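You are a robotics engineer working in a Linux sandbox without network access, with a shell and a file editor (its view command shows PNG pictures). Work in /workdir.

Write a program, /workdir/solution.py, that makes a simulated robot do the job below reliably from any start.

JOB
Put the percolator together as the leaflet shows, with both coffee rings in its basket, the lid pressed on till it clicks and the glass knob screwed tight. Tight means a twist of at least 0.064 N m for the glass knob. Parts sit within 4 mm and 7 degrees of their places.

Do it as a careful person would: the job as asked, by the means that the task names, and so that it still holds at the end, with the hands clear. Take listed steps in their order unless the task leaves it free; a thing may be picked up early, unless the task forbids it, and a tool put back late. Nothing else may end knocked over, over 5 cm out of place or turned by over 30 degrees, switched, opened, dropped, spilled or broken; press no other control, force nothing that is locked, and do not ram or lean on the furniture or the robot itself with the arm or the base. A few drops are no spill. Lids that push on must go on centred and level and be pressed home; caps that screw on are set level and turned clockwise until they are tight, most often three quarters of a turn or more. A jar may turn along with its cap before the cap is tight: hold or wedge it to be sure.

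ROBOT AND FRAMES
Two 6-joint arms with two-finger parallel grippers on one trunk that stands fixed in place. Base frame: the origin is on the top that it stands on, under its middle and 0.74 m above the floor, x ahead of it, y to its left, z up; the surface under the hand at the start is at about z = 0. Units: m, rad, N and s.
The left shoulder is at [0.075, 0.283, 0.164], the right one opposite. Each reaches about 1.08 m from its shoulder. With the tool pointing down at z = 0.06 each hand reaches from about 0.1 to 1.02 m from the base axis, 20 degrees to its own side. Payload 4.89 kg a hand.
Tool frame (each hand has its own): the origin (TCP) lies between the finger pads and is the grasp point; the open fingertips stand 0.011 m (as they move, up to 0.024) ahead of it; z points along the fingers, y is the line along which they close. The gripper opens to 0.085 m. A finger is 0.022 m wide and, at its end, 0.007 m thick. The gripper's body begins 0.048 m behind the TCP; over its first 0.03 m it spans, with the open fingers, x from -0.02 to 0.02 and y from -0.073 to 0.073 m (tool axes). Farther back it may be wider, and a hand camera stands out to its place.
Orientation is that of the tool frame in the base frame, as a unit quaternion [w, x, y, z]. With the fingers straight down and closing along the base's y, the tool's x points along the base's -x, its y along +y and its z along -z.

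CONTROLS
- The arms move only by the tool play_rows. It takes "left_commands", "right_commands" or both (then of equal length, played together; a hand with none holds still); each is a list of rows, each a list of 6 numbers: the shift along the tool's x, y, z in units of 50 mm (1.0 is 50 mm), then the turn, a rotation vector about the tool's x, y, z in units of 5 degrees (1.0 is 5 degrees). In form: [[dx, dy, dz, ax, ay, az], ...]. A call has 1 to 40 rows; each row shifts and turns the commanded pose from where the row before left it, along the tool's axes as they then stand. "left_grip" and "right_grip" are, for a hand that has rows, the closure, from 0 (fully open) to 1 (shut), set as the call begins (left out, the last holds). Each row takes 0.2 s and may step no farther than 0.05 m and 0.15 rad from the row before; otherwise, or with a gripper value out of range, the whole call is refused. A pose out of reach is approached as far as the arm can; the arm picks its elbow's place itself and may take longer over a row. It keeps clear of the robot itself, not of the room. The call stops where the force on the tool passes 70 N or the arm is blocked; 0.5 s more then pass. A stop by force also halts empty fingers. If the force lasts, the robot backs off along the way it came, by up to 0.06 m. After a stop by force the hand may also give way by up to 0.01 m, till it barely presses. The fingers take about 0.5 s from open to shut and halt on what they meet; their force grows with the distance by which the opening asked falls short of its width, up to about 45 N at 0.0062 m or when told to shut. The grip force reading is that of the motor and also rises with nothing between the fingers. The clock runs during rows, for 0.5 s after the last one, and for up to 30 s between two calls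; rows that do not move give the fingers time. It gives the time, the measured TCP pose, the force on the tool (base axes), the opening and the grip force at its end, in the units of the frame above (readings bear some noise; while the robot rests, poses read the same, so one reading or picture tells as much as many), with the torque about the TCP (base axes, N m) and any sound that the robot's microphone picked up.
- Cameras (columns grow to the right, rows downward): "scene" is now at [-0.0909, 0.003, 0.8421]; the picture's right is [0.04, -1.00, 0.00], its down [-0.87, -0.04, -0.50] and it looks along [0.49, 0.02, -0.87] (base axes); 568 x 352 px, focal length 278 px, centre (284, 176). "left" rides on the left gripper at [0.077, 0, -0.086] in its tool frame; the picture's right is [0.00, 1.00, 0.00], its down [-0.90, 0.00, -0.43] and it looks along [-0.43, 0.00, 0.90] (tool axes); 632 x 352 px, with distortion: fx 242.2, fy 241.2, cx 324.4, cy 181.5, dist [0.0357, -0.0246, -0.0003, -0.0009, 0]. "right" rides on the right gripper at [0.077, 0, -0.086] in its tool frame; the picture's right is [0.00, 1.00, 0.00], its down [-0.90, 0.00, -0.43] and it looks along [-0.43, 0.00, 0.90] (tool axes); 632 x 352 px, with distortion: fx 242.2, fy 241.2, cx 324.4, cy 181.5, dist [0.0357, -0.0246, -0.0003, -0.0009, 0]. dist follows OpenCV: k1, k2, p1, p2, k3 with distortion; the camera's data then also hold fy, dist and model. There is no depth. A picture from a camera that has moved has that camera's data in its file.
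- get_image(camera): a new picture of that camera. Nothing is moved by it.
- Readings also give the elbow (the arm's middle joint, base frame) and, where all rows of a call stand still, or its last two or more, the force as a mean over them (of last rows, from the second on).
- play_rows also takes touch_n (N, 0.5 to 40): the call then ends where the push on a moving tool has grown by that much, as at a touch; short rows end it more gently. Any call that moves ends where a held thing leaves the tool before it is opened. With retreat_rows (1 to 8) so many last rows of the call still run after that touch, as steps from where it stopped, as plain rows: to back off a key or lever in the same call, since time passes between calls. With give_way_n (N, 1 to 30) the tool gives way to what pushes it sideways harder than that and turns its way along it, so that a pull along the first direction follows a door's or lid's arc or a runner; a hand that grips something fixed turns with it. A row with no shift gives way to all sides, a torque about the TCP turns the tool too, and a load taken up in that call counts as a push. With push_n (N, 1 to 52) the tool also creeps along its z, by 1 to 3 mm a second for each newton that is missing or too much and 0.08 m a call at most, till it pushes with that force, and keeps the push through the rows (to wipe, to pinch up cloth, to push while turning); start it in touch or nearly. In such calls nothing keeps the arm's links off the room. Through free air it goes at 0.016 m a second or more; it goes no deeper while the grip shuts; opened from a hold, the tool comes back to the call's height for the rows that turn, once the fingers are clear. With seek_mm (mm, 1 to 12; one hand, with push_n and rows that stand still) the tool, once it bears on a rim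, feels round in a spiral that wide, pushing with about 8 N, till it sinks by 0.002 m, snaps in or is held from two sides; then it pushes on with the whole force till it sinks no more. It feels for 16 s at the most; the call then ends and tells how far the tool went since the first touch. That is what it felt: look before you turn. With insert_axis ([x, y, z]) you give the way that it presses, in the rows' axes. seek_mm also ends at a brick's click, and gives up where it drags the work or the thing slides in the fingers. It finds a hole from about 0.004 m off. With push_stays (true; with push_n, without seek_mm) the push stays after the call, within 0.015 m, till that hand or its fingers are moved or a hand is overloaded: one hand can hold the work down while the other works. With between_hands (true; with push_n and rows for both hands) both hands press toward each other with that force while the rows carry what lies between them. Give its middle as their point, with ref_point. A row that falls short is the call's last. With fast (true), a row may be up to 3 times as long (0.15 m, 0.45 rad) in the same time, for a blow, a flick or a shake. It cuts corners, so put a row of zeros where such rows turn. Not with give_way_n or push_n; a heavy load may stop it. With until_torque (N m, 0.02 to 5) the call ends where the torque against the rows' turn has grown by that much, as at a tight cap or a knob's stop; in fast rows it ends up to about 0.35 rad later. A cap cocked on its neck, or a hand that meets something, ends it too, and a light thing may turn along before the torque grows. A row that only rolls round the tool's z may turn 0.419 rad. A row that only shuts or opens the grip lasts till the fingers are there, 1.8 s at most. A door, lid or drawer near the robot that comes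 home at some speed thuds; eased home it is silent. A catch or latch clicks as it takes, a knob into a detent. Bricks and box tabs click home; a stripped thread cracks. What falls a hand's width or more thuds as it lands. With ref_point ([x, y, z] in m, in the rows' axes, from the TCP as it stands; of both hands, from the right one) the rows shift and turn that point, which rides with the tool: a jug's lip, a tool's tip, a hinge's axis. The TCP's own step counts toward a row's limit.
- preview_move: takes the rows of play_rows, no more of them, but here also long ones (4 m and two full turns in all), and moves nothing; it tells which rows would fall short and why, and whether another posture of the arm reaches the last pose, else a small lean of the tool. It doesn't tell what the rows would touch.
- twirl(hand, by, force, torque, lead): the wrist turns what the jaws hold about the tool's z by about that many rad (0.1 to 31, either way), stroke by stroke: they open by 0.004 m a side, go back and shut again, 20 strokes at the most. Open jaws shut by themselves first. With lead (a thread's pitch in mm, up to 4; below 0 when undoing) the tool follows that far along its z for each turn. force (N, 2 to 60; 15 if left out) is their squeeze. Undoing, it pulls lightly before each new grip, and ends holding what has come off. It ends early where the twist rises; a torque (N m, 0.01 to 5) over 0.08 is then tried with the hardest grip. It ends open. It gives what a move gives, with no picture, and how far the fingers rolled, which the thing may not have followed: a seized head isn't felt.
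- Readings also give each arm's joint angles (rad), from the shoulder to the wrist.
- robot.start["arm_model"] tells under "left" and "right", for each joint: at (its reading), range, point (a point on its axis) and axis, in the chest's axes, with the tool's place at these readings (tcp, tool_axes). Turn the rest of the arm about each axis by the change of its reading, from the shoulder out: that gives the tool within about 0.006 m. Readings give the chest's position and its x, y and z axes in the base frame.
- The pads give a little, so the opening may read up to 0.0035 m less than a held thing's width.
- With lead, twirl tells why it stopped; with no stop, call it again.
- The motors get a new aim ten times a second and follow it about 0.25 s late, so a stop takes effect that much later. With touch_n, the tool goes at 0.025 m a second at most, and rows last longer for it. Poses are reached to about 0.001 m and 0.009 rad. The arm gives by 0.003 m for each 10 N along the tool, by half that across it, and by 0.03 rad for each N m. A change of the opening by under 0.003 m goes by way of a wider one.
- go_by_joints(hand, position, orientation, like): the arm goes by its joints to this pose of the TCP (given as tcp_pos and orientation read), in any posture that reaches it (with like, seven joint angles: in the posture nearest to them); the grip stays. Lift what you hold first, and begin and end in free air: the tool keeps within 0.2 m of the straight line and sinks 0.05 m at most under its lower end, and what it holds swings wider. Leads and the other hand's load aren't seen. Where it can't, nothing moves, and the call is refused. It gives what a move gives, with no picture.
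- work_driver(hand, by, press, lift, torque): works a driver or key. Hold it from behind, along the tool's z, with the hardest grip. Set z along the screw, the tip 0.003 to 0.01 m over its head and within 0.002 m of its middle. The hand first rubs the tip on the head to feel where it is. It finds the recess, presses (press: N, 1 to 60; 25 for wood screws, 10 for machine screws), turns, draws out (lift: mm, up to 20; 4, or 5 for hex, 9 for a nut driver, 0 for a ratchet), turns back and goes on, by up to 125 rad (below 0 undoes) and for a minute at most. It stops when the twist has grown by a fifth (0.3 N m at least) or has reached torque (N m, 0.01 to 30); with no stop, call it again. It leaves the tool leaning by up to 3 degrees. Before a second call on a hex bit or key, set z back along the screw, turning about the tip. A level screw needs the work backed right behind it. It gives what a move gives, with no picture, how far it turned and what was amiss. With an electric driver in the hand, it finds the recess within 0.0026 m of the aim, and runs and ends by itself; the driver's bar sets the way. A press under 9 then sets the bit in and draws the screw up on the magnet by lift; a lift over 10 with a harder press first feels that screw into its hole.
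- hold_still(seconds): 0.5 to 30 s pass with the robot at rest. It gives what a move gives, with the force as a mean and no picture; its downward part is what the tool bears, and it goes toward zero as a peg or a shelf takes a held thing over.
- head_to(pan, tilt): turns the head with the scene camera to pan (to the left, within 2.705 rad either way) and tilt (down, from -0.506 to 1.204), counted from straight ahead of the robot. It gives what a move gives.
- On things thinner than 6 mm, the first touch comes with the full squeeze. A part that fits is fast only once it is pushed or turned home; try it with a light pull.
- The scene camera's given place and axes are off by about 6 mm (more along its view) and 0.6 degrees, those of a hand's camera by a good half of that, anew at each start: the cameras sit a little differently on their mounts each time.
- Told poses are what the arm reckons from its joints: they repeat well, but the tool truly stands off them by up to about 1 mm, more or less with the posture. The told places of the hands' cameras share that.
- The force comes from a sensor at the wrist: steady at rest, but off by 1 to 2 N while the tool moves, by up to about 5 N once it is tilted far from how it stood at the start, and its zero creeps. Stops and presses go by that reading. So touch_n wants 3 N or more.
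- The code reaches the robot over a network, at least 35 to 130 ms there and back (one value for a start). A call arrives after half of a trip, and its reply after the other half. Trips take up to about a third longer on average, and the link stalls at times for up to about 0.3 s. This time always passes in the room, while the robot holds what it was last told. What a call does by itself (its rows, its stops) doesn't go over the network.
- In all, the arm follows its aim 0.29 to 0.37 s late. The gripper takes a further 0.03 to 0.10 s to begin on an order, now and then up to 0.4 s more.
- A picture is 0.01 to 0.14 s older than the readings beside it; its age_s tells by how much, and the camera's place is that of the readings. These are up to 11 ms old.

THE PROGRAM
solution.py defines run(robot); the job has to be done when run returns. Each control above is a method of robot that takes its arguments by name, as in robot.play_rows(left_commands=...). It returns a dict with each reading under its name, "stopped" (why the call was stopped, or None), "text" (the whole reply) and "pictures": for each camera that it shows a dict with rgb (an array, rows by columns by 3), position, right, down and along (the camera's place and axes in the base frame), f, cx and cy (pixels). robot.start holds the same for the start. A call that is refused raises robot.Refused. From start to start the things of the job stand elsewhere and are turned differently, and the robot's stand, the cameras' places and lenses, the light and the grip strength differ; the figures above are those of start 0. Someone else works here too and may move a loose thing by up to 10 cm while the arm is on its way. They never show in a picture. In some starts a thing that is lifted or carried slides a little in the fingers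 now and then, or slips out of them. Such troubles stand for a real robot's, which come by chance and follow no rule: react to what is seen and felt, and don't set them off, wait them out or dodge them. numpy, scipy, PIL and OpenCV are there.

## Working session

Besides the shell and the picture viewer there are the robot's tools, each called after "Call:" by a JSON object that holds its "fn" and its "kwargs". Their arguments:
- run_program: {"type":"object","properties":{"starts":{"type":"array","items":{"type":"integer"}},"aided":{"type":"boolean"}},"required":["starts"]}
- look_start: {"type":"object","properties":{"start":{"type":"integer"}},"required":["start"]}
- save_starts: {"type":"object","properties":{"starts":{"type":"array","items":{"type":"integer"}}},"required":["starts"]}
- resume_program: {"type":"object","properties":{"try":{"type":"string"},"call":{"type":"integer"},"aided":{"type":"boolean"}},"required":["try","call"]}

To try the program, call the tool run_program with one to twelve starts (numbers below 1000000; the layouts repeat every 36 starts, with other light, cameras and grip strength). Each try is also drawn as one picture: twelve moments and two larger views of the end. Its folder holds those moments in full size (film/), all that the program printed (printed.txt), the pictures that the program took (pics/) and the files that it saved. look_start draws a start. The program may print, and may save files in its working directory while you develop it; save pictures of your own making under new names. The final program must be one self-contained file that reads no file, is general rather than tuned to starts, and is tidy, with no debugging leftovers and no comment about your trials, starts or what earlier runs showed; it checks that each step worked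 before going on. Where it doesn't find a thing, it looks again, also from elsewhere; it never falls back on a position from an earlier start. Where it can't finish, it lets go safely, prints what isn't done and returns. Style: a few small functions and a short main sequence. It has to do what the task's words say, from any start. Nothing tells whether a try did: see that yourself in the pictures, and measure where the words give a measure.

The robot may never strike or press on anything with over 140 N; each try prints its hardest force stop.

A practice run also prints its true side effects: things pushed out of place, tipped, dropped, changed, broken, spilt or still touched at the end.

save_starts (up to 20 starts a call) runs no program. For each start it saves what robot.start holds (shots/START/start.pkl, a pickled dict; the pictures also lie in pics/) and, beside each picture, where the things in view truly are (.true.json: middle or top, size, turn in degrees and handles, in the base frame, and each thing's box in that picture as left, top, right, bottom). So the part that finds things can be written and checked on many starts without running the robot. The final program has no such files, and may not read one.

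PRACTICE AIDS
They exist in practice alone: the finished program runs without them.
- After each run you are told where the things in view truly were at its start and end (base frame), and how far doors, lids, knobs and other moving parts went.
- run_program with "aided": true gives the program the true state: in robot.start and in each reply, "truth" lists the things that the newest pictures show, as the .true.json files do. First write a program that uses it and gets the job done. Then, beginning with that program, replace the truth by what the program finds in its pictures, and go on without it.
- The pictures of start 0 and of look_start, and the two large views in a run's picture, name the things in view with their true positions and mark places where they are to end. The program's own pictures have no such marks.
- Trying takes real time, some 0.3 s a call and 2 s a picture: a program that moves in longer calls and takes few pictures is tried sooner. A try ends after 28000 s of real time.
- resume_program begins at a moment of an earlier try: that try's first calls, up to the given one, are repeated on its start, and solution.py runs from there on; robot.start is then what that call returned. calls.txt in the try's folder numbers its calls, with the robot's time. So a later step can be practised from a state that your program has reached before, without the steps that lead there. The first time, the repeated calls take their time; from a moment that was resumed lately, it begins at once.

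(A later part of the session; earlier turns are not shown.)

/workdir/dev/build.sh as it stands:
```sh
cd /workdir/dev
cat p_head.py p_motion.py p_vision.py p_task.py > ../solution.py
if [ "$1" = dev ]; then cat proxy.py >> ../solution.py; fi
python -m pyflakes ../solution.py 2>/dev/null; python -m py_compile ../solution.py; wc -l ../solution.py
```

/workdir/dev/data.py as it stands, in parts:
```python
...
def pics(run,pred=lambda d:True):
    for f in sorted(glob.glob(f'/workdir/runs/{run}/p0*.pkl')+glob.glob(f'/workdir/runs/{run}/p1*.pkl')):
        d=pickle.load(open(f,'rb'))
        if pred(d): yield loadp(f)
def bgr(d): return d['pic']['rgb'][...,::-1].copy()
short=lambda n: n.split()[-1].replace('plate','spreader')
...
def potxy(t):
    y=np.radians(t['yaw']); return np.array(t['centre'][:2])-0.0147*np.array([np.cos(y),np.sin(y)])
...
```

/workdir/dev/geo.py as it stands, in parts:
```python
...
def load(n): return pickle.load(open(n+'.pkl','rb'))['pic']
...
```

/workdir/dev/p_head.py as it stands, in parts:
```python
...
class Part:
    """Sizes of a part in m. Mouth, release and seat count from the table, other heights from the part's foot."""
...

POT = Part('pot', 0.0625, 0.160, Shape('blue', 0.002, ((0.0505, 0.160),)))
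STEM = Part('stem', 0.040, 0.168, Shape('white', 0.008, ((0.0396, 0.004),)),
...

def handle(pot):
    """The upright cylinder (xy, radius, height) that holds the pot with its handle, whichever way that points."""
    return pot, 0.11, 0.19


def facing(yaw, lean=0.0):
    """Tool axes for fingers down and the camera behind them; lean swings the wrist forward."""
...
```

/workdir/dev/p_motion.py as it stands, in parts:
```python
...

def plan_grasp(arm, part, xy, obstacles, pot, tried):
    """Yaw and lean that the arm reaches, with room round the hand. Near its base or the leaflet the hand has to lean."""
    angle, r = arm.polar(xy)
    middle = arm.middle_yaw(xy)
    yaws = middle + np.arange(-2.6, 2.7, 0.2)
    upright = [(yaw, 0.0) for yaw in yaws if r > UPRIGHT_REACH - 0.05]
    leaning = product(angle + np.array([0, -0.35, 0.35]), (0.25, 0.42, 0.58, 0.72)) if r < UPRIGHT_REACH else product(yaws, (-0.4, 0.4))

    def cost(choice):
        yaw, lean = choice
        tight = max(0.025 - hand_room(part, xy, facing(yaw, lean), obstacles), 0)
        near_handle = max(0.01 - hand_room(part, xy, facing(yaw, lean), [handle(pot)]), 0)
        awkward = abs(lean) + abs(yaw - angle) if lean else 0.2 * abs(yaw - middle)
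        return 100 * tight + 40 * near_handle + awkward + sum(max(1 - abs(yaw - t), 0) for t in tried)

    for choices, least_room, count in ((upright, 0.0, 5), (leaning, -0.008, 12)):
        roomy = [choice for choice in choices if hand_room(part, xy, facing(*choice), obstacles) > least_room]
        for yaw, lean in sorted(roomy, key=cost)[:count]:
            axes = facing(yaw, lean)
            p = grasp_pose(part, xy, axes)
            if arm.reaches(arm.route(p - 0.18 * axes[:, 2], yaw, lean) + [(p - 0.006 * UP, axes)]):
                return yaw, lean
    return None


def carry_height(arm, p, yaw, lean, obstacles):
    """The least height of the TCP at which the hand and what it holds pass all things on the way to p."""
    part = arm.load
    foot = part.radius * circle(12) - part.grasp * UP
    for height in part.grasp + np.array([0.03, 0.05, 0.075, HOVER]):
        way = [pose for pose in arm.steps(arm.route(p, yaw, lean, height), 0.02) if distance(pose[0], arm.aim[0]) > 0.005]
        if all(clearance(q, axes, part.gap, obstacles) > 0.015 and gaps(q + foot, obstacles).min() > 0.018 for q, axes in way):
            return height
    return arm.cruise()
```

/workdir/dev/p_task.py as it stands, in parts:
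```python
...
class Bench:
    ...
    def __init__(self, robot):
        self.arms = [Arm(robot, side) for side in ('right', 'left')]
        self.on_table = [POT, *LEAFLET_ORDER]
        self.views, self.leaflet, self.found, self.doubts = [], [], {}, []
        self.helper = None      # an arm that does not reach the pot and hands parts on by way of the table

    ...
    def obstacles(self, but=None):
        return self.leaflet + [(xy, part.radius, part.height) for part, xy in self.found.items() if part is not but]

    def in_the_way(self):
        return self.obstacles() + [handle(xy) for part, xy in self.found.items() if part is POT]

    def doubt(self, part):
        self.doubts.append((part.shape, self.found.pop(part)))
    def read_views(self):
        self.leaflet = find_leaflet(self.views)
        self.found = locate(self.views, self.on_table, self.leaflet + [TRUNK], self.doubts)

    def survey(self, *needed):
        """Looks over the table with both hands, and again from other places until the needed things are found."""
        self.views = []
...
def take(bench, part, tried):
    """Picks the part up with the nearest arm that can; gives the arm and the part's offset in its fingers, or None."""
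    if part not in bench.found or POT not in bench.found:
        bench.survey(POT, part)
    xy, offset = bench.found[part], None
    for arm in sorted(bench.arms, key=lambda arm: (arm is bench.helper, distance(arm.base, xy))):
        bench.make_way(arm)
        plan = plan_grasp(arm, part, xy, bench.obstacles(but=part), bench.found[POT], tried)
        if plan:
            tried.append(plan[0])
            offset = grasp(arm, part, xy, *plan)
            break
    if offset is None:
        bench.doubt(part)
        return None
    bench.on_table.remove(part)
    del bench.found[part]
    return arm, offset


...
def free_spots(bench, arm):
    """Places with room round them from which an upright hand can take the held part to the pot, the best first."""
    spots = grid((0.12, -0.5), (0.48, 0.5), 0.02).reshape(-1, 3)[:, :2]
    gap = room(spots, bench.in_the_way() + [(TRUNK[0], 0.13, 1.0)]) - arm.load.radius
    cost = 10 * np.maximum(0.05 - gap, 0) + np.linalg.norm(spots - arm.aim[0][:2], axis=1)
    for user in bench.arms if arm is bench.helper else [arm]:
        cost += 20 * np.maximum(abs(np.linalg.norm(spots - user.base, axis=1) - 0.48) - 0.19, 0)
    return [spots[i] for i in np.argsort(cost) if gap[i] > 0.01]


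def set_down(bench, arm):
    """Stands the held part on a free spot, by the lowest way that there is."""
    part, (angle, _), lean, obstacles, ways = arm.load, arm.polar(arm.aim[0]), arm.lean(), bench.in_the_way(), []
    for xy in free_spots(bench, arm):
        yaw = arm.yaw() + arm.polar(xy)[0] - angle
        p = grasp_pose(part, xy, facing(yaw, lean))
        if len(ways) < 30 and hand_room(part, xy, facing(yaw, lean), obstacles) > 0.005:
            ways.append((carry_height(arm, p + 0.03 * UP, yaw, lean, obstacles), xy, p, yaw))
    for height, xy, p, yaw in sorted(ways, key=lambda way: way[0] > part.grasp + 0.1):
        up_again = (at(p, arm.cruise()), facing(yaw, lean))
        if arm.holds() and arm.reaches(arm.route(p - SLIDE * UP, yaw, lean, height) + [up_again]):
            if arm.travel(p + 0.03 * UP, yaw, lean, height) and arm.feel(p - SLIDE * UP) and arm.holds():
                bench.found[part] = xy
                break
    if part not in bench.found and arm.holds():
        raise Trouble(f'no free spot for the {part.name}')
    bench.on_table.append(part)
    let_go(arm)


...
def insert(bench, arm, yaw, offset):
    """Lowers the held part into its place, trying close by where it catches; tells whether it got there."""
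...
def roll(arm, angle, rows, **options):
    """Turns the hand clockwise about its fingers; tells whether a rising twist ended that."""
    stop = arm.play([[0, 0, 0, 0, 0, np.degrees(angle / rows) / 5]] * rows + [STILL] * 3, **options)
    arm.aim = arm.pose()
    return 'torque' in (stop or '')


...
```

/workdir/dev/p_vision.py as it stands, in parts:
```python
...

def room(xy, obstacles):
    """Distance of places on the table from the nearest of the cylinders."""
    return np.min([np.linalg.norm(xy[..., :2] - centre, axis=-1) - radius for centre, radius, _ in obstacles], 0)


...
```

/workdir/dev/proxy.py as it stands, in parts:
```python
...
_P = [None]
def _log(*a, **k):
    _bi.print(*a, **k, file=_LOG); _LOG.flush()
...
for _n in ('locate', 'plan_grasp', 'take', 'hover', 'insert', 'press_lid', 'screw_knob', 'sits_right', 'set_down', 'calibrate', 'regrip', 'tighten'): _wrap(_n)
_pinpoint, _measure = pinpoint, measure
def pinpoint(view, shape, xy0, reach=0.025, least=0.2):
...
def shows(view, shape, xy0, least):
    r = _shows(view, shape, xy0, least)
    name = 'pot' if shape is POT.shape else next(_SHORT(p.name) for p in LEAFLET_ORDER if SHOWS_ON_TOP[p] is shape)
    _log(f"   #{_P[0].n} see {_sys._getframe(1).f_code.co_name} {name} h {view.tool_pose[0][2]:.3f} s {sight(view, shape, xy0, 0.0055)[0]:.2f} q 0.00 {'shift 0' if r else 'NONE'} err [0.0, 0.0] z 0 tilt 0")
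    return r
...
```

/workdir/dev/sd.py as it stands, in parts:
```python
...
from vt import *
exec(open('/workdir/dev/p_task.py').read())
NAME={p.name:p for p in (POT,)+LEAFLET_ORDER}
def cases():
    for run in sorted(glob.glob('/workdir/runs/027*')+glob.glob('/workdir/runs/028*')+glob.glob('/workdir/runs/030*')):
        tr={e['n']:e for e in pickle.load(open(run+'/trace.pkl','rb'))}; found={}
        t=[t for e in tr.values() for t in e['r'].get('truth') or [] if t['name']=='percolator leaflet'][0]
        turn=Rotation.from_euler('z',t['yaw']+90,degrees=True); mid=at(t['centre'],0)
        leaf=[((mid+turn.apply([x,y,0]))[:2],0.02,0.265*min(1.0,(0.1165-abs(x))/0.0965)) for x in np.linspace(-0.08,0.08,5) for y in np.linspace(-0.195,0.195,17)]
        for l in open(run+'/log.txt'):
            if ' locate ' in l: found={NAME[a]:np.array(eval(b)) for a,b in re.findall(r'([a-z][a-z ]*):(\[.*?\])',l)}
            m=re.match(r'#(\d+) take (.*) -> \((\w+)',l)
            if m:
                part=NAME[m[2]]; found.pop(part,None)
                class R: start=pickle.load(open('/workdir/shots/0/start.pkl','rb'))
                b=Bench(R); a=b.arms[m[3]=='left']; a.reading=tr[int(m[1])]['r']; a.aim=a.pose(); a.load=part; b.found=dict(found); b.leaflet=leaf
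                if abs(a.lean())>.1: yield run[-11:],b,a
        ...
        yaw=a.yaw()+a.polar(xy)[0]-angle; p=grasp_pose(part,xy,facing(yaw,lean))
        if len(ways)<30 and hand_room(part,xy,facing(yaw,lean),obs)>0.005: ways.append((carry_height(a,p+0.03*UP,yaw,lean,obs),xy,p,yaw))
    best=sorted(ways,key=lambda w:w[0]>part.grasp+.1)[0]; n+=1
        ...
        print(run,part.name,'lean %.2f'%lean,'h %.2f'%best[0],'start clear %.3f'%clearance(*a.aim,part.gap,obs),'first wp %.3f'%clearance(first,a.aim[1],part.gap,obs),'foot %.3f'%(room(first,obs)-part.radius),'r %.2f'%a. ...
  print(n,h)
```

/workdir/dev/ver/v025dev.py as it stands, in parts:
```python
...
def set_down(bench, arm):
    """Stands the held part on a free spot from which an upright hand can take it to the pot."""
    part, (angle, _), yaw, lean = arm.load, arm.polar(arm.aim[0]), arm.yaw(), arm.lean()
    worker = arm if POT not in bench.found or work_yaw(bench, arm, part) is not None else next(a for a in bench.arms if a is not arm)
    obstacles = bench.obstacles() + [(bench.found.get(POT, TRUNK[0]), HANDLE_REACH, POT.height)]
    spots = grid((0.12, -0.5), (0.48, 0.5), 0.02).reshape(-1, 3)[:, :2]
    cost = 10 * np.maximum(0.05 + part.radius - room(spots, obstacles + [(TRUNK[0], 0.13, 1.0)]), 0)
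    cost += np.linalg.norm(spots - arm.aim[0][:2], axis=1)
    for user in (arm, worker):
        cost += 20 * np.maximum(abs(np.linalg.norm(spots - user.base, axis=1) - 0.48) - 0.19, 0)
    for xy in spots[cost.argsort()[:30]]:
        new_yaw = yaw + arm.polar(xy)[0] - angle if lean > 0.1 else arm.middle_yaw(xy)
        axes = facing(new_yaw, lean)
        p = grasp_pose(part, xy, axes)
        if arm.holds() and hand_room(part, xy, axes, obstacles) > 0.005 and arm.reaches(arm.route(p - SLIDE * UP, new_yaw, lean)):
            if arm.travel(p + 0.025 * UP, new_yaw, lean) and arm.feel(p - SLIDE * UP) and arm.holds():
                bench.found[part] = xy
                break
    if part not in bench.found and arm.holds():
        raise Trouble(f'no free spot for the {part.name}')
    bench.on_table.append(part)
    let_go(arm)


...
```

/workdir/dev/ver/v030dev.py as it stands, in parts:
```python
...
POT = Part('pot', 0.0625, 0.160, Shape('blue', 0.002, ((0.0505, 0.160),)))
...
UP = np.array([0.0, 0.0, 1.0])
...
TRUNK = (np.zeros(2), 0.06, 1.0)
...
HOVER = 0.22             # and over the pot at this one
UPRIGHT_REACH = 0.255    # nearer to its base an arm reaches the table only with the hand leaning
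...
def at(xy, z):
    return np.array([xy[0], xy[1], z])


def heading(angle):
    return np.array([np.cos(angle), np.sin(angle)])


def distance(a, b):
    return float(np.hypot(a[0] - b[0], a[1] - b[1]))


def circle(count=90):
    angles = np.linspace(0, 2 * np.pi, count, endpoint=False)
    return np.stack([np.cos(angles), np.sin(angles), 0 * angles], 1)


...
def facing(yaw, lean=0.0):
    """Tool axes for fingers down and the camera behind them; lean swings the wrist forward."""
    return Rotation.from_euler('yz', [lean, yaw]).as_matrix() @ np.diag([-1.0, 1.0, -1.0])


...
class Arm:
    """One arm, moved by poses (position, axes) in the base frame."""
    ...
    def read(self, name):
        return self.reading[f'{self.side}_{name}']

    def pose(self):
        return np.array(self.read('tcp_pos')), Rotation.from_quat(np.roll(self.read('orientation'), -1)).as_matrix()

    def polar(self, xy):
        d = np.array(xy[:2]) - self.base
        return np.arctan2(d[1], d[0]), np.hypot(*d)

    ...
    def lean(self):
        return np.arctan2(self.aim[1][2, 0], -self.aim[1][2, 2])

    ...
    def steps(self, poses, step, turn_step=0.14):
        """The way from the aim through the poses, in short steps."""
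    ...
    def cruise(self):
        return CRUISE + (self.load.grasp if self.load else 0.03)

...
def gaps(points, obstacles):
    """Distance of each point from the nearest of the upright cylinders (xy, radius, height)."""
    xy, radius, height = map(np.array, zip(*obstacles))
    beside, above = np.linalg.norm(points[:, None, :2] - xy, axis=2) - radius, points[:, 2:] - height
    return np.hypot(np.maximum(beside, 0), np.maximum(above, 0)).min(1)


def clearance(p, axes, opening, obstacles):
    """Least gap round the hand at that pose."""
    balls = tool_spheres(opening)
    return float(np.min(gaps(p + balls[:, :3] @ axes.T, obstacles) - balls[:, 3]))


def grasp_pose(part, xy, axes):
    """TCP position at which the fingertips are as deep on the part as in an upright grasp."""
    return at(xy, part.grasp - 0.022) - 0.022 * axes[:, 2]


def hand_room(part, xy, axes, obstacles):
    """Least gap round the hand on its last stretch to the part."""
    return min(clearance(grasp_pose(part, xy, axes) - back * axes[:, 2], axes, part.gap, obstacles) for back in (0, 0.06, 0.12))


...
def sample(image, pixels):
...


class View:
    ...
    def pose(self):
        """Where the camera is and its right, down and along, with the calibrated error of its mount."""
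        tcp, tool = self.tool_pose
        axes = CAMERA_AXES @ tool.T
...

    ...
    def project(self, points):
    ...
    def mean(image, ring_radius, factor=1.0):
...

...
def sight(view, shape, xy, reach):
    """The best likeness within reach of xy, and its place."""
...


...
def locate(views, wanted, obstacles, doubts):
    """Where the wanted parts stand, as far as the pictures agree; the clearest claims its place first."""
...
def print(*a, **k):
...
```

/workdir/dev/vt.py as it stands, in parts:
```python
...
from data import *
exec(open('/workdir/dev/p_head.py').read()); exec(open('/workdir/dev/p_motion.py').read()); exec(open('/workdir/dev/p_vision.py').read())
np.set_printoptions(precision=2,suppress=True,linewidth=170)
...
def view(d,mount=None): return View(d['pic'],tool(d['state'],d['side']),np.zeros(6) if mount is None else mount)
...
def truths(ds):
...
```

```bash
cd /workdir; cat > dev/sd2.py <<'E'
exec(open('/workdir/dev/sd.py').read().split("if __name__")[0])
def route(self, p, yaw, lean=0.0, height=None):
    (start, axes), height = self.aim, height or self.cruise()
    first = np.array([*self.polar(start), max(start[2], height), self.yaw(), self.lean()])
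    last = np.array([*self.polar(p), max(p[2], height), yaw, lean])
    if not (MODE & 1 and height < .2): first[1], last[1] = max(first[1], UPRIGHT_REACH), max(last[1], UPRIGHT_REACH)
    poses = [(at(self.base + first[1] * heading(first[0]), first[2]), axes)]
    for t in np.linspace(0, 1, 7)[1:]:
        angle, r, z, *turn = first + t * (last - first)
        xy = self.base + r * heading(angle)
        xy *= max(1.0, min(0.16, np.hypot(*p[:2])) / np.hypot(*xy))
        poses.append((at(xy, z), facing(*turn)))
    return poses + [(np.array(p, float), facing(yaw, lean))]
Arm.route=route
def carry_height(arm, p, yaw, lean, obstacles):
    part = arm.load
    foot = part.radius * circle(12) - part.grasp * UP
    def gap(q, axes): return min(clearance(q, axes, part.gap, obstacles), gaps(q + foot, obstacles).min() - .003)
    least = min(0.015, gap(*arm.aim) - 0.001) if MODE & 2 else 0.015
    for height in part.grasp + np.array([0.03, 0.05, 0.075, HOVER]):
        way = [pose for pose in arm.steps(arm.route(p, yaw, lean, height), 0.02) if distance(pose[0], arm.aim[0]) > 0.005]
        if all(gap(q, axes) > min(0.015, least + 0.1 * distance(q, arm.aim[0])) for q, axes in way):
            return height
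    return arm.cruise()
C=list(cases())
for MODE in (1,3):
  out=[]
  for run,b,a in C:
    part,(angle,_),lean,obs,ways=a.load,a.polar(a.aim[0]),a.lean(),b.in_the_way(),[]
    for xy in free_spots(b,a):
        yaw=a.yaw()+a.polar(xy)[0]-angle; p=grasp_pose(part,xy,facing(yaw,lean))
        if len(ways)<30 and hand_room(part,xy,facing(yaw,lean),obs)>0.015: ways.append((carry_height(a,p+0.03*UP,yaw,lean,obs),xy,p,yaw))
    best=sorted(ways,key=lambda w:w[0]>part.grasp+.1)[0]
    if best[0]>part.grasp+.1: out.append(run[-7:]+' '+part.name)
  print(MODE,len(out),out)
E
time python dev/sd2.py
```

```text
1 10 ['start40 knob', '_start5 spreader', 'start53 spring', 'start55 knob', '_start4 knob', 'start68 lid', 'start70 knob', 'start75 knob', 'start76 knob', 'start77 spreader']
3 4 ['start40 knob', '_start4 knob', 'start68 lid', 'start76 knob']
real	0m28.119s
user	0m27.838s
sys	0m0.237s
```

```bash
cd /workdir; python - <<'E'
import sys; sys.path.insert(0,'/workdir/dev')
from vt import *
ims=[]
for run in ('030_start68','030_start75'):
  ds=list(pics(run,lambda d:d['where']=='survey>look'))[:10]
  t=[t for d in ds for t in d['truth'] if short(t['name'])=='pot'][0]; print(t)
  xy=potxy(t); h=heading(np.radians(t['yaw']))
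  best=[]
  for d in ds:
    v=view(d); c=v.project(at(xy,.1)); 
    if 90<c[0]<540 and 60<c[1]<300:
        im=cv2.resize(bgr(d),None,fx=2,fy=2,interpolation=cv2.INTER_CUBIC)
        for r,z in product((-.08,.08,.11),(.04,.08,.12,.16)):
            u=v.project(at(xy+r*h,z))*2+.5; cv2.circle(im,tuple(int(x) for x in u),1,(0,0,255) if r>.1 else (0,255,0),-1)
        im=cv2.copyMakeBorder(im,200,200,200,200,0); x,y=(c*2+200).astype(int); best.append(im[y-140:y+140,x-150:x+150])
  ims.append(np.hstack((best+best+best)[:4]))
cv2.imwrite('dev/v.png',np.vstack(ims))
E
```

```text
{'name': 'percolator pot', 'centre': [0.205, -0.072, 0.08], 'size': [0.188, 0.125, 0.16], 'yaw': 51.0, 'tilt': 0, 'foot_top_z': [0.0, 0.16]}
{'name': 'percolator pot', 'centre': [0.226, -0.046, 0.08], 'size': [0.188, 0.125, 0.16], 'yaw': 179.0, 'tilt': 0, 'foot_top_z': [0.0, 0.16]}
```

View /workdir/dev/v.png

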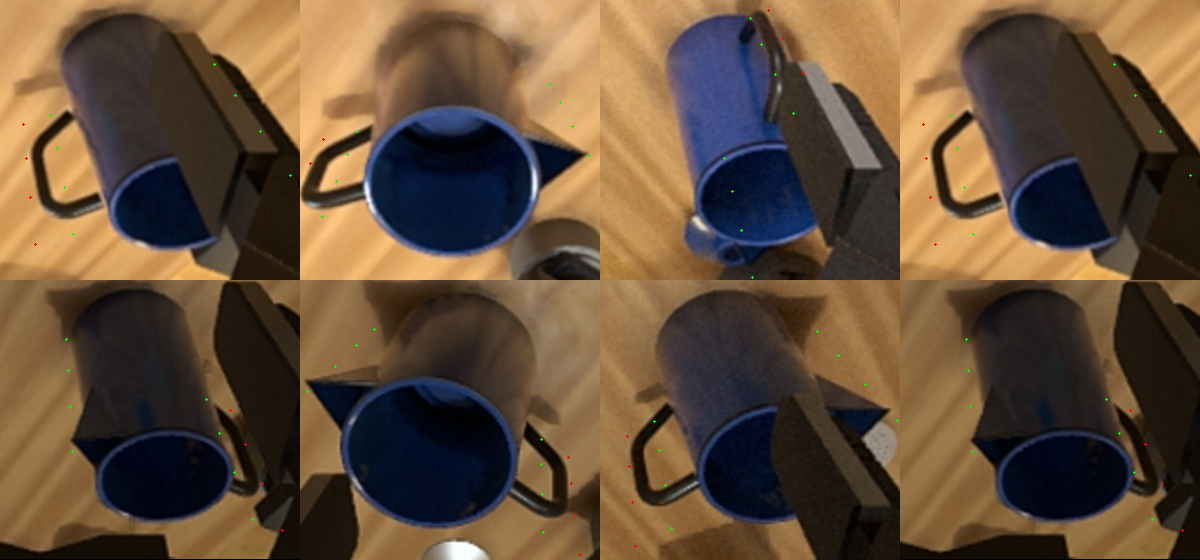

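```bash
cd /workdir; cat > dev/b9.py <<'E'
import sys,os,re; sys.path.insert(0,'/workdir/dev')
from vt import *
from multiprocessing import Pool
cv2.setNumThreads(1)
BAR=np.array([(0.08,0.06),(0.097,0.08),(0.1,0.1),(0.102,0.12),(0.1,0.14),(0.08,0.147)])
def scores(views,xy):
    out=circle(120)[:,None]
    points=at(xy,0)+BAR[:,:1]*out+BAR[:,1:]*UP
    black=np.array([np.nan_to_num(sample(v.colours['black'],v.project(points))).mean(1) for v in views])
    s=black.mean(0)
    return s, s-(np.roll(s,4)+np.roll(s,-4))/2
def one(run):
    al=list(pics(run,lambda d:d['where'].endswith('survey>look'))); res=[]
    for k in range(0,len(al)-9,10):
        ds=al[k:k+10]
        t=[t for d in ds for t in d['truth'] if short(t['name'])=='pot'][0]
        vs=[view(d,d['mount']) for d in ds]; xy=locate(vs,[POT],[TRUNK],[])[POT]; r=[]
        for s in scores(vs,xy):
            a=s.argmax()*3; far=np.abs((np.arange(120)*3-t['yaw']+180)%360-180)>25
            r+=[(a-t['yaw']+180)%360-180, s[~far].max(), s[far].max()]
        res.append((run,k,r))
    return res
if __name__=='__main__':
    runs=[os.path.basename(r) for p in sys.argv[1:] for r in sorted(glob.glob(f'/workdir/runs/{p}*'))]
    R=sum(Pool().map(one,runs),[]); A=np.array([r[2] for r in R]); print(len(A))
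    for j in (0,3):
        print('err',np.sort(abs(A[:,j]))[-8:],'true',np.sort(A[:,j+1])[:4],np.median(A[:,j+1]).round(2),'false',np.sort(A[:,j+2])[-4:],'ratio',np.sort(A[:,j+1]/A[:,j+2])[:6])
    print([(r[0],r[1]) for r in R if r[2][4]/r[2][5]<1.3])
E
time python dev/b9.py 022 025 026 027 028 030
```

```text
multiprocessing.pool.RemoteTraceback: 
"""
Traceback (most recent call last):
  File "/workdir/dev/b9.py", line 17, in one
    vs=[view(d,d['mount']) for d in ds]; xy=locate(vs,[POT],[TRUNK],[])[POT]; r=[]
                                            ~~~~~~~~~~~~~~~~~~~~~~~~~~~^^^^^
KeyError: Part(name='pot', radius=0.0625, height=0.16, shape=Shape(colour='blue', inset=0.002, outline=((0.0505, 0.16),), holes=()), grasp=0.0, width=0.0, gap=0.0, mouth=0.0, release=0.0, seat=0.0)
"""

The above exception was the direct cause of the following exception:

Traceback (most recent call last):
  File "/workdir/dev/b9.py", line 25, in <module>
    R=sum(Pool().map(one,runs),[]); A=np.array([r[2] for r in R]); print(len(A))
          ~~~~~~~~~~^^^^^^^^^^
KeyError: Part(name='pot', radius=0.0625, height=0.16, shape=Shape(colour='blue', inset=0.002, outline=((0.0505, 0.16),), holes=()), grasp=0.0, width=0.0, gap=0.0, mouth=0.0, release=0.0, seat=0.0)

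real	1m30.773s
user	2m30.861s
sys	0m12.069s
```

```bash
cd /workdir; python - <<'E'
p='dev/b9.py'; s=open(p).read()
s=s.replace("xy=locate(vs,[POT],[TRUNK],[])[POT]; r=[]","xy=potxy(t)+.002*heading(k+len(al)); r=[]\n        ps=np.sort([sight(v,POT.shape,xy,.006)[0] for v in vs])[-3:].mean()\n        if ps<.35: print(run,k,ds[0]['where'],'pot score %.2f'%ps,xy)")
open(p,'w').write(s)
E
time python dev/b9.py 022 025 026 027 028 030
```

```text
025_start32 0 survey>look pot score 0.34 [ 0.2  -0.08]
025_start32 10 fit_part[lid]>take>survey>look pot score 0.32 [ 0.2  -0.09]
027_start55 0 survey>look pot score 0.25 [ 0.16 -0.07]
022_start18 10 fit_part[spreader]>take>survey>look pot score 0.31 [ 0.16 -0.05]
025_start41 10 fit_part[spreader]>take>survey>look pot score 0.34 [ 0.19 -0.11]
025_start59 10 fit_part[second ring]>take>survey>look pot score 0.33 [0.14 0.09]
025_start59 40 fit_part[second ring]>take>survey>look pot score 0.19 [0.14 0.09]
026_start32 0 survey>look pot score 0.34 [ 0.2  -0.08]
026_start32 10 survey>look pot score 0.22 [ 0.2  -0.09]
128
err [ 5.  5.  6.  7.  7.  7.  8. 68.] true [0.19 0.2  0.21 0.22] 0.38 false [0.25 0.25 0.26 0.26] ratio [0.94 1.09 1.11 1.11 1.17 1.17]
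err [ 5.  5.  6.  7.  7.  8. 17. 84.] true [0.08 0.1  0.1  0.1 ] 0.24 false [0.14 0.16 0.16 0.16] ratio [0.92 1.02 1.16 1.18 1.22 1.23]
[('022_start18', 10), ('022_start30', 0), ('026_start44', 0), ('028_start6', 20), ('028_start66', 10), ('028_start67', 10)]
real	0m31.401s
user	0m46.639s
sys	0m8.875s
```

```bash
cd /workdir; python - <<'E'
p='dev/b9.py'; s=open(p).read()
old=s[s.index("def scores"):s.index("def one")]
new='''def scores(views,xy):
    out=circle(120)[:,None]
    def black(dr,dz=0):
        points=at(xy,0)+(BAR[:,:1]+dr)*out+(BAR[:,1:]+dz)*UP
        return np.array([np.nan_to_num(sample(v.colours['black'],v.project(points))) for v in views])
    b=black(0); o=black(.018); side=np.maximum(np.roll(b,4,1),np.roll(b,-4,1))
    wood=np.array([np.nan_to_num(sample(v.colours['wood'],v.project(at(xy,0)+(BAR[:,:1]+.018)*out+BAR[:,1:]*UP))) for v in views])
    thin=np.maximum(b-np.minimum(side,o),0).mean((0,2))
    s=b.mean((0,2))
    return (b*(1-o)).mean((0,2)), thin, 2*s-(np.roll(s,4)+np.roll(s,-4))/2, (b*wood).mean((0,2))
'''
s=s.replace(old,new).replace("for j in (0,3)","for j in (0,3,6,9)").replace("        if ps<.35","        if ps<.0").replace("[-8:]","[-4:]").replace("r[2][4]/r[2][5]<1.3","r[2][1]/r[2][2]<1.3")
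open(p,'w').write(s)
E
time python dev/b9.py 022 025 026 027 028 030
```

```text
128
err [  7.   8. 155. 158.] true [0.14 0.15 0.16 0.16] 0.33 false [0.2  0.2  0.21 0.22] ratio [0.86 0.93 1.17 1.22 1.27 1.33]
err [7. 7. 7. 8.] true [0.18 0.18 0.19 0.2 ] 0.36 false [0.22 0.23 0.24 0.24] ratio [1.08 1.11 1.14 1.16 1.23 1.28]
err [ 7.  7.  8. 17.] true [0.3  0.32 0.32 0.32] 0.62 false [0.37 0.4  0.41 0.43] ratio [1.06 1.13 1.19 1.28 1.29 1.29]
err [  9. 155. 158. 167.] true [0.13 0.14 0.14 0.14] 0.31 false [0.17 0.17 0.18 0.21] ratio [0.77 0.85 0.89 1.02 1.12 1.13]
[('022_start30', 0), ('028_start66', 0), ('028_start66', 10), ('030_start71', 10), ('030_start75', 0)]
real	0m29.927s
user	0m43.643s
sys	0m8.713s
```

```bash
cd /workdir; python - <<'E'
p='dev/b9.py'; s=open(p).read()
s=s.replace("BAR=np.array([(0.08,0.06),(0.097,0.08),(0.1,0.1),(0.102,0.12),(0.1,0.14),(0.08,0.147)])","BAR=np.array([(0.1,z) for z in np.linspace(.08,.14,7)])")
s=s.replace("(b*wood).mean((0,2))","s")
open(p,'w').write(s)
E
time python dev/b9.py 022 025 026 027 028 030
```

```text
128
err [  6.   9.  10. 155.] true [0.17 0.19 0.19 0.22] 0.41 false [0.23 0.23 0.23 0.27] ratio [0.77 1.05 1.08 1.23 1.24 1.25]
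err [  8.   9.  10. 155.] true [0.2  0.22 0.22 0.23] 0.44 false [0.24 0.25 0.25 0.31] ratio [0.98 1.13 1.25 1.27 1.3  1.34]
err [ 6.  6.  8. 10.] true [0.34 0.39 0.4  0.41] 0.78 false [0.43 0.43 0.43 0.53] ratio [1.08 1.21 1.22 1.24 1.36 1.42]
err [ 8.  9. 10. 68.] true [0.23 0.26 0.27 0.27] 0.45 false [0.28 0.28 0.3  0.33] ratio [1.   1.07 1.1  1.12 1.19 1.2 ]
[('022_start30', 0), ('027_start54', 10), ('027_start55', 0), ('028_start6', 20), ('028_start66', 0), ('028_start66', 10)]
real	0m28.152s
user	0m42.264s
sys	0m8.205s
```

```bash
cd /workdir; python - <<'E'
p='dev/sd.py'; s=open(p).read()
s=s.replace("b.found=dict(found);","b.found=dict(found); b.handle=heading(np.radians([t for e in tr.values() for t in e['r'].get('truth') or [] if short(t['name'])=='pot'][0]['yaw']));")
open(p,'w').write(s)
p='dev/sd2.py'; s=open(p).read()
s=s.replace("for MODE in (1,3):","for MODE in (0,1):").replace("b.in_the_way(),[]","b.obstacles()+[(b.found[POT],.0625,.19),(b.found[POT]+.085*b.handle,.033,.16),(b.found[POT]-.06*b.handle,.025,.16)],[]").replace("obs)>0.015","obs)>0.01")
open(p,'w').write(s)
E
time python dev/sd2.py
```

```text
0 4 ['start52 spreader', 'start55 knob', 'start68 lid', 'start70 knob']
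1 1 ['start55 knob']
real	0m23.440s
user	0m23.044s
sys	0m0.283s
```

```bash
cd /workdir; python - <<'E'
def edit(p,*pairs):
    s=open(p).read()
    for a,b in pairs:
        assert a in s,(p,a); s=s.replace(a,b)
    open(p,'w').write(s)
edit('dev/p_head.py',
('''def handle(pot):
    """The upright cylinder (xy, radius, height) that holds the pot with its handle, whichever way that points."""
    return pot, 0.11, 0.19


''',''),
("POT = Part('pot', 0.0625, 0.160,","POT = Part('pot', 0.0625, 0.190,"))
edit('dev/p_motion.py',
("def plan_grasp(arm, part, xy, obstacles, pot, tried):","def plan_grasp(arm, part, xy, obstacles, tried):"),
("        near_handle = max(0.01 - hand_room(part, xy, facing(yaw, lean), [handle(pot)]), 0)\n",""),
("100 * tight + 40 * near_handle + awkward","100 * tight + awkward"),
("Near its base or the leaflet the hand has to lean.","Near its base or a tall thing the hand has to lean."),
("        first[1], last[1] = max(first[1], UPRIGHT_REACH), max(last[1], UPRIGHT_REACH)\n",
 "        if height > HOVER:\n            first[1], last[1] = max(first[1], UPRIGHT_REACH), max(last[1], UPRIGHT_REACH)\n"))
edit('dev/p_vision.py',
('''def room(xy, obstacles):''','''def find_handle(views, pot):
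    """The pot's handle and spout as upright cylinders, from where the handle's thin black bar shows."""
    out = circle(120)
    bar = at(pot, 0) + 0.1 * out[:, None] + np.linspace(0.08, 0.14, 7)[:, None] * UP
    dark = np.mean([np.nan_to_num(sample(view.colours['black'], view.project(bar))) for view in views], (0, 2))
    way = out[np.argmax(4 * dark - np.roll(dark, 4) - np.roll(dark, -4)), :2]
    return [(pot + 0.085 * way, 0.033, 0.16), (pot - 0.06 * way, 0.025, 0.16)]


def room(xy, obstacles):'''))
edit('dev/p_task.py',
("        self.views, self.leaflet, self.found, self.doubts = [], [], {}, []\n","        self.views, self.leaflet, self.handle, self.found, self.doubts = [], [], [], {}, []\n"),
("        return self.leaflet + [(xy, part.radius","        return self.leaflet + self.handle + [(xy, part.radius"),
('''    def in_the_way(self):
        return self.obstacles() + [handle(xy) for part, xy in self.found.items() if part is POT]

''',''),
("self.leaflet + [TRUNK], self.doubts)\n","self.leaflet + [TRUNK], self.doubts)\n        if POT in self.found:\n            self.handle = find_handle(self.views, self.found[POT])\n"),
("bench.obstacles(but=part), bench.found[POT], tried)","bench.obstacles(but=part), tried)"),
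("    gap = room(spots, bench.in_the_way() + [(TRUNK[0], 0.13, 1.0)]) - arm.load.radius\n",
 "    widened = [(xy, radius + 0.25 * height, height) for xy, radius, height in bench.obstacles()]\n    gap = room(spots, widened + [(TRUNK[0], 0.13, 1.0)]) - arm.load.radius\n"),
("bench.in_the_way()","bench.obstacles()"),
("facing(yaw, lean), obstacles) > 0.005:\n            ways","facing(yaw, lean), obstacles) > 0.01:\n            ways"))
edit('dev/proxy.py',
("_pinpoint, _measure = pinpoint, measure","""_find_handle = find_handle
def find_handle(views, pot):
    r = _find_handle(views, pot); d = r[0][0] - pot; _log(f'   #{_P[0].n} handle at {np.degrees(np.arctan2(d[1], d[0])):.0f}')
    return r
_pinpoint, _measure = pinpoint, measure"""))
edit('dev/sd.py',("b.handle=heading(np.radians([t for e in tr.values() for t in e['r'].get('truth') or [] if short(t['name'])=='pot'][0]['yaw']));",
 "w=heading(np.radians([t for e in tr.values() for t in e['r'].get('truth') or [] if short(t['name'])=='pot'][0]['yaw'])); b.handle=[(found[POT]+.085*w,.033,.16),(found[POT]-.06*w,.025,.16)];"),
 ("b.in_the_way()","b.obstacles()"),("obs)>0.005","obs)>0.01"),("    if best[0]>part.grasp+.1:","    D.append(distance(best[1],a.aim[0]))\n    if best[0]>part.grasp+.1:"),("  n=h=0","  n=h=0; D=[]"),("print(n,h)","print(n,h,np.sort(D)[[0,len(D)//2,-3,-2,-1]])"))
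E
python dev/sd.py; sh dev/build.sh dev
```

```text
027_start55 knob lean 0.25 h 0.32 start clear 0.002 first wp 0.002 foot 0.049 r 0.22 hard 0.002
66 1 [0.03 0.12 0.28 0.3  0.32]
943 ../solution.py
```

```bash
cd /workdir; python - <<'E'
def edit(p,*pairs):
    s=open(p).read()
    for a,b in pairs:
        assert a in s,(p,a); s=s.replace(a,b)
    open(p,'w').write(s)
edit('dev/p_motion.py',
("def carry_height(arm, p, yaw, lean, obstacles):","def carry_height(arm, p, yaw, lean, obstacles, lifts):"),
('''    """The least height of the TCP at which the hand and what it holds pass all things on the way to p."""''',
 '''    """The height of the TCP for the first of the lifts with which the hand and its load pass all things on the way to p."""'''),
("part.grasp + np.array([0.03, 0.05, 0.075, HOVER])","part.grasp + np.array(lifts)"))
edit('dev/p_task.py',
("yaw, lean, obstacles), xy, p, yaw))","yaw, lean, obstacles, (0.03, 0.05, 0.075, HOVER)), xy, p, yaw))"),
("yaw, 0.0, bench.obstacles()))","yaw, 0.0, bench.obstacles(), [HOVER]))"))
edit('dev/sd.py',("yaw,lean,obs),xy","yaw,lean,obs,(.03,.05,.075,HOVER)),xy"))
E
sh dev/build.sh dev
```

```text
943 ../solution.py
```

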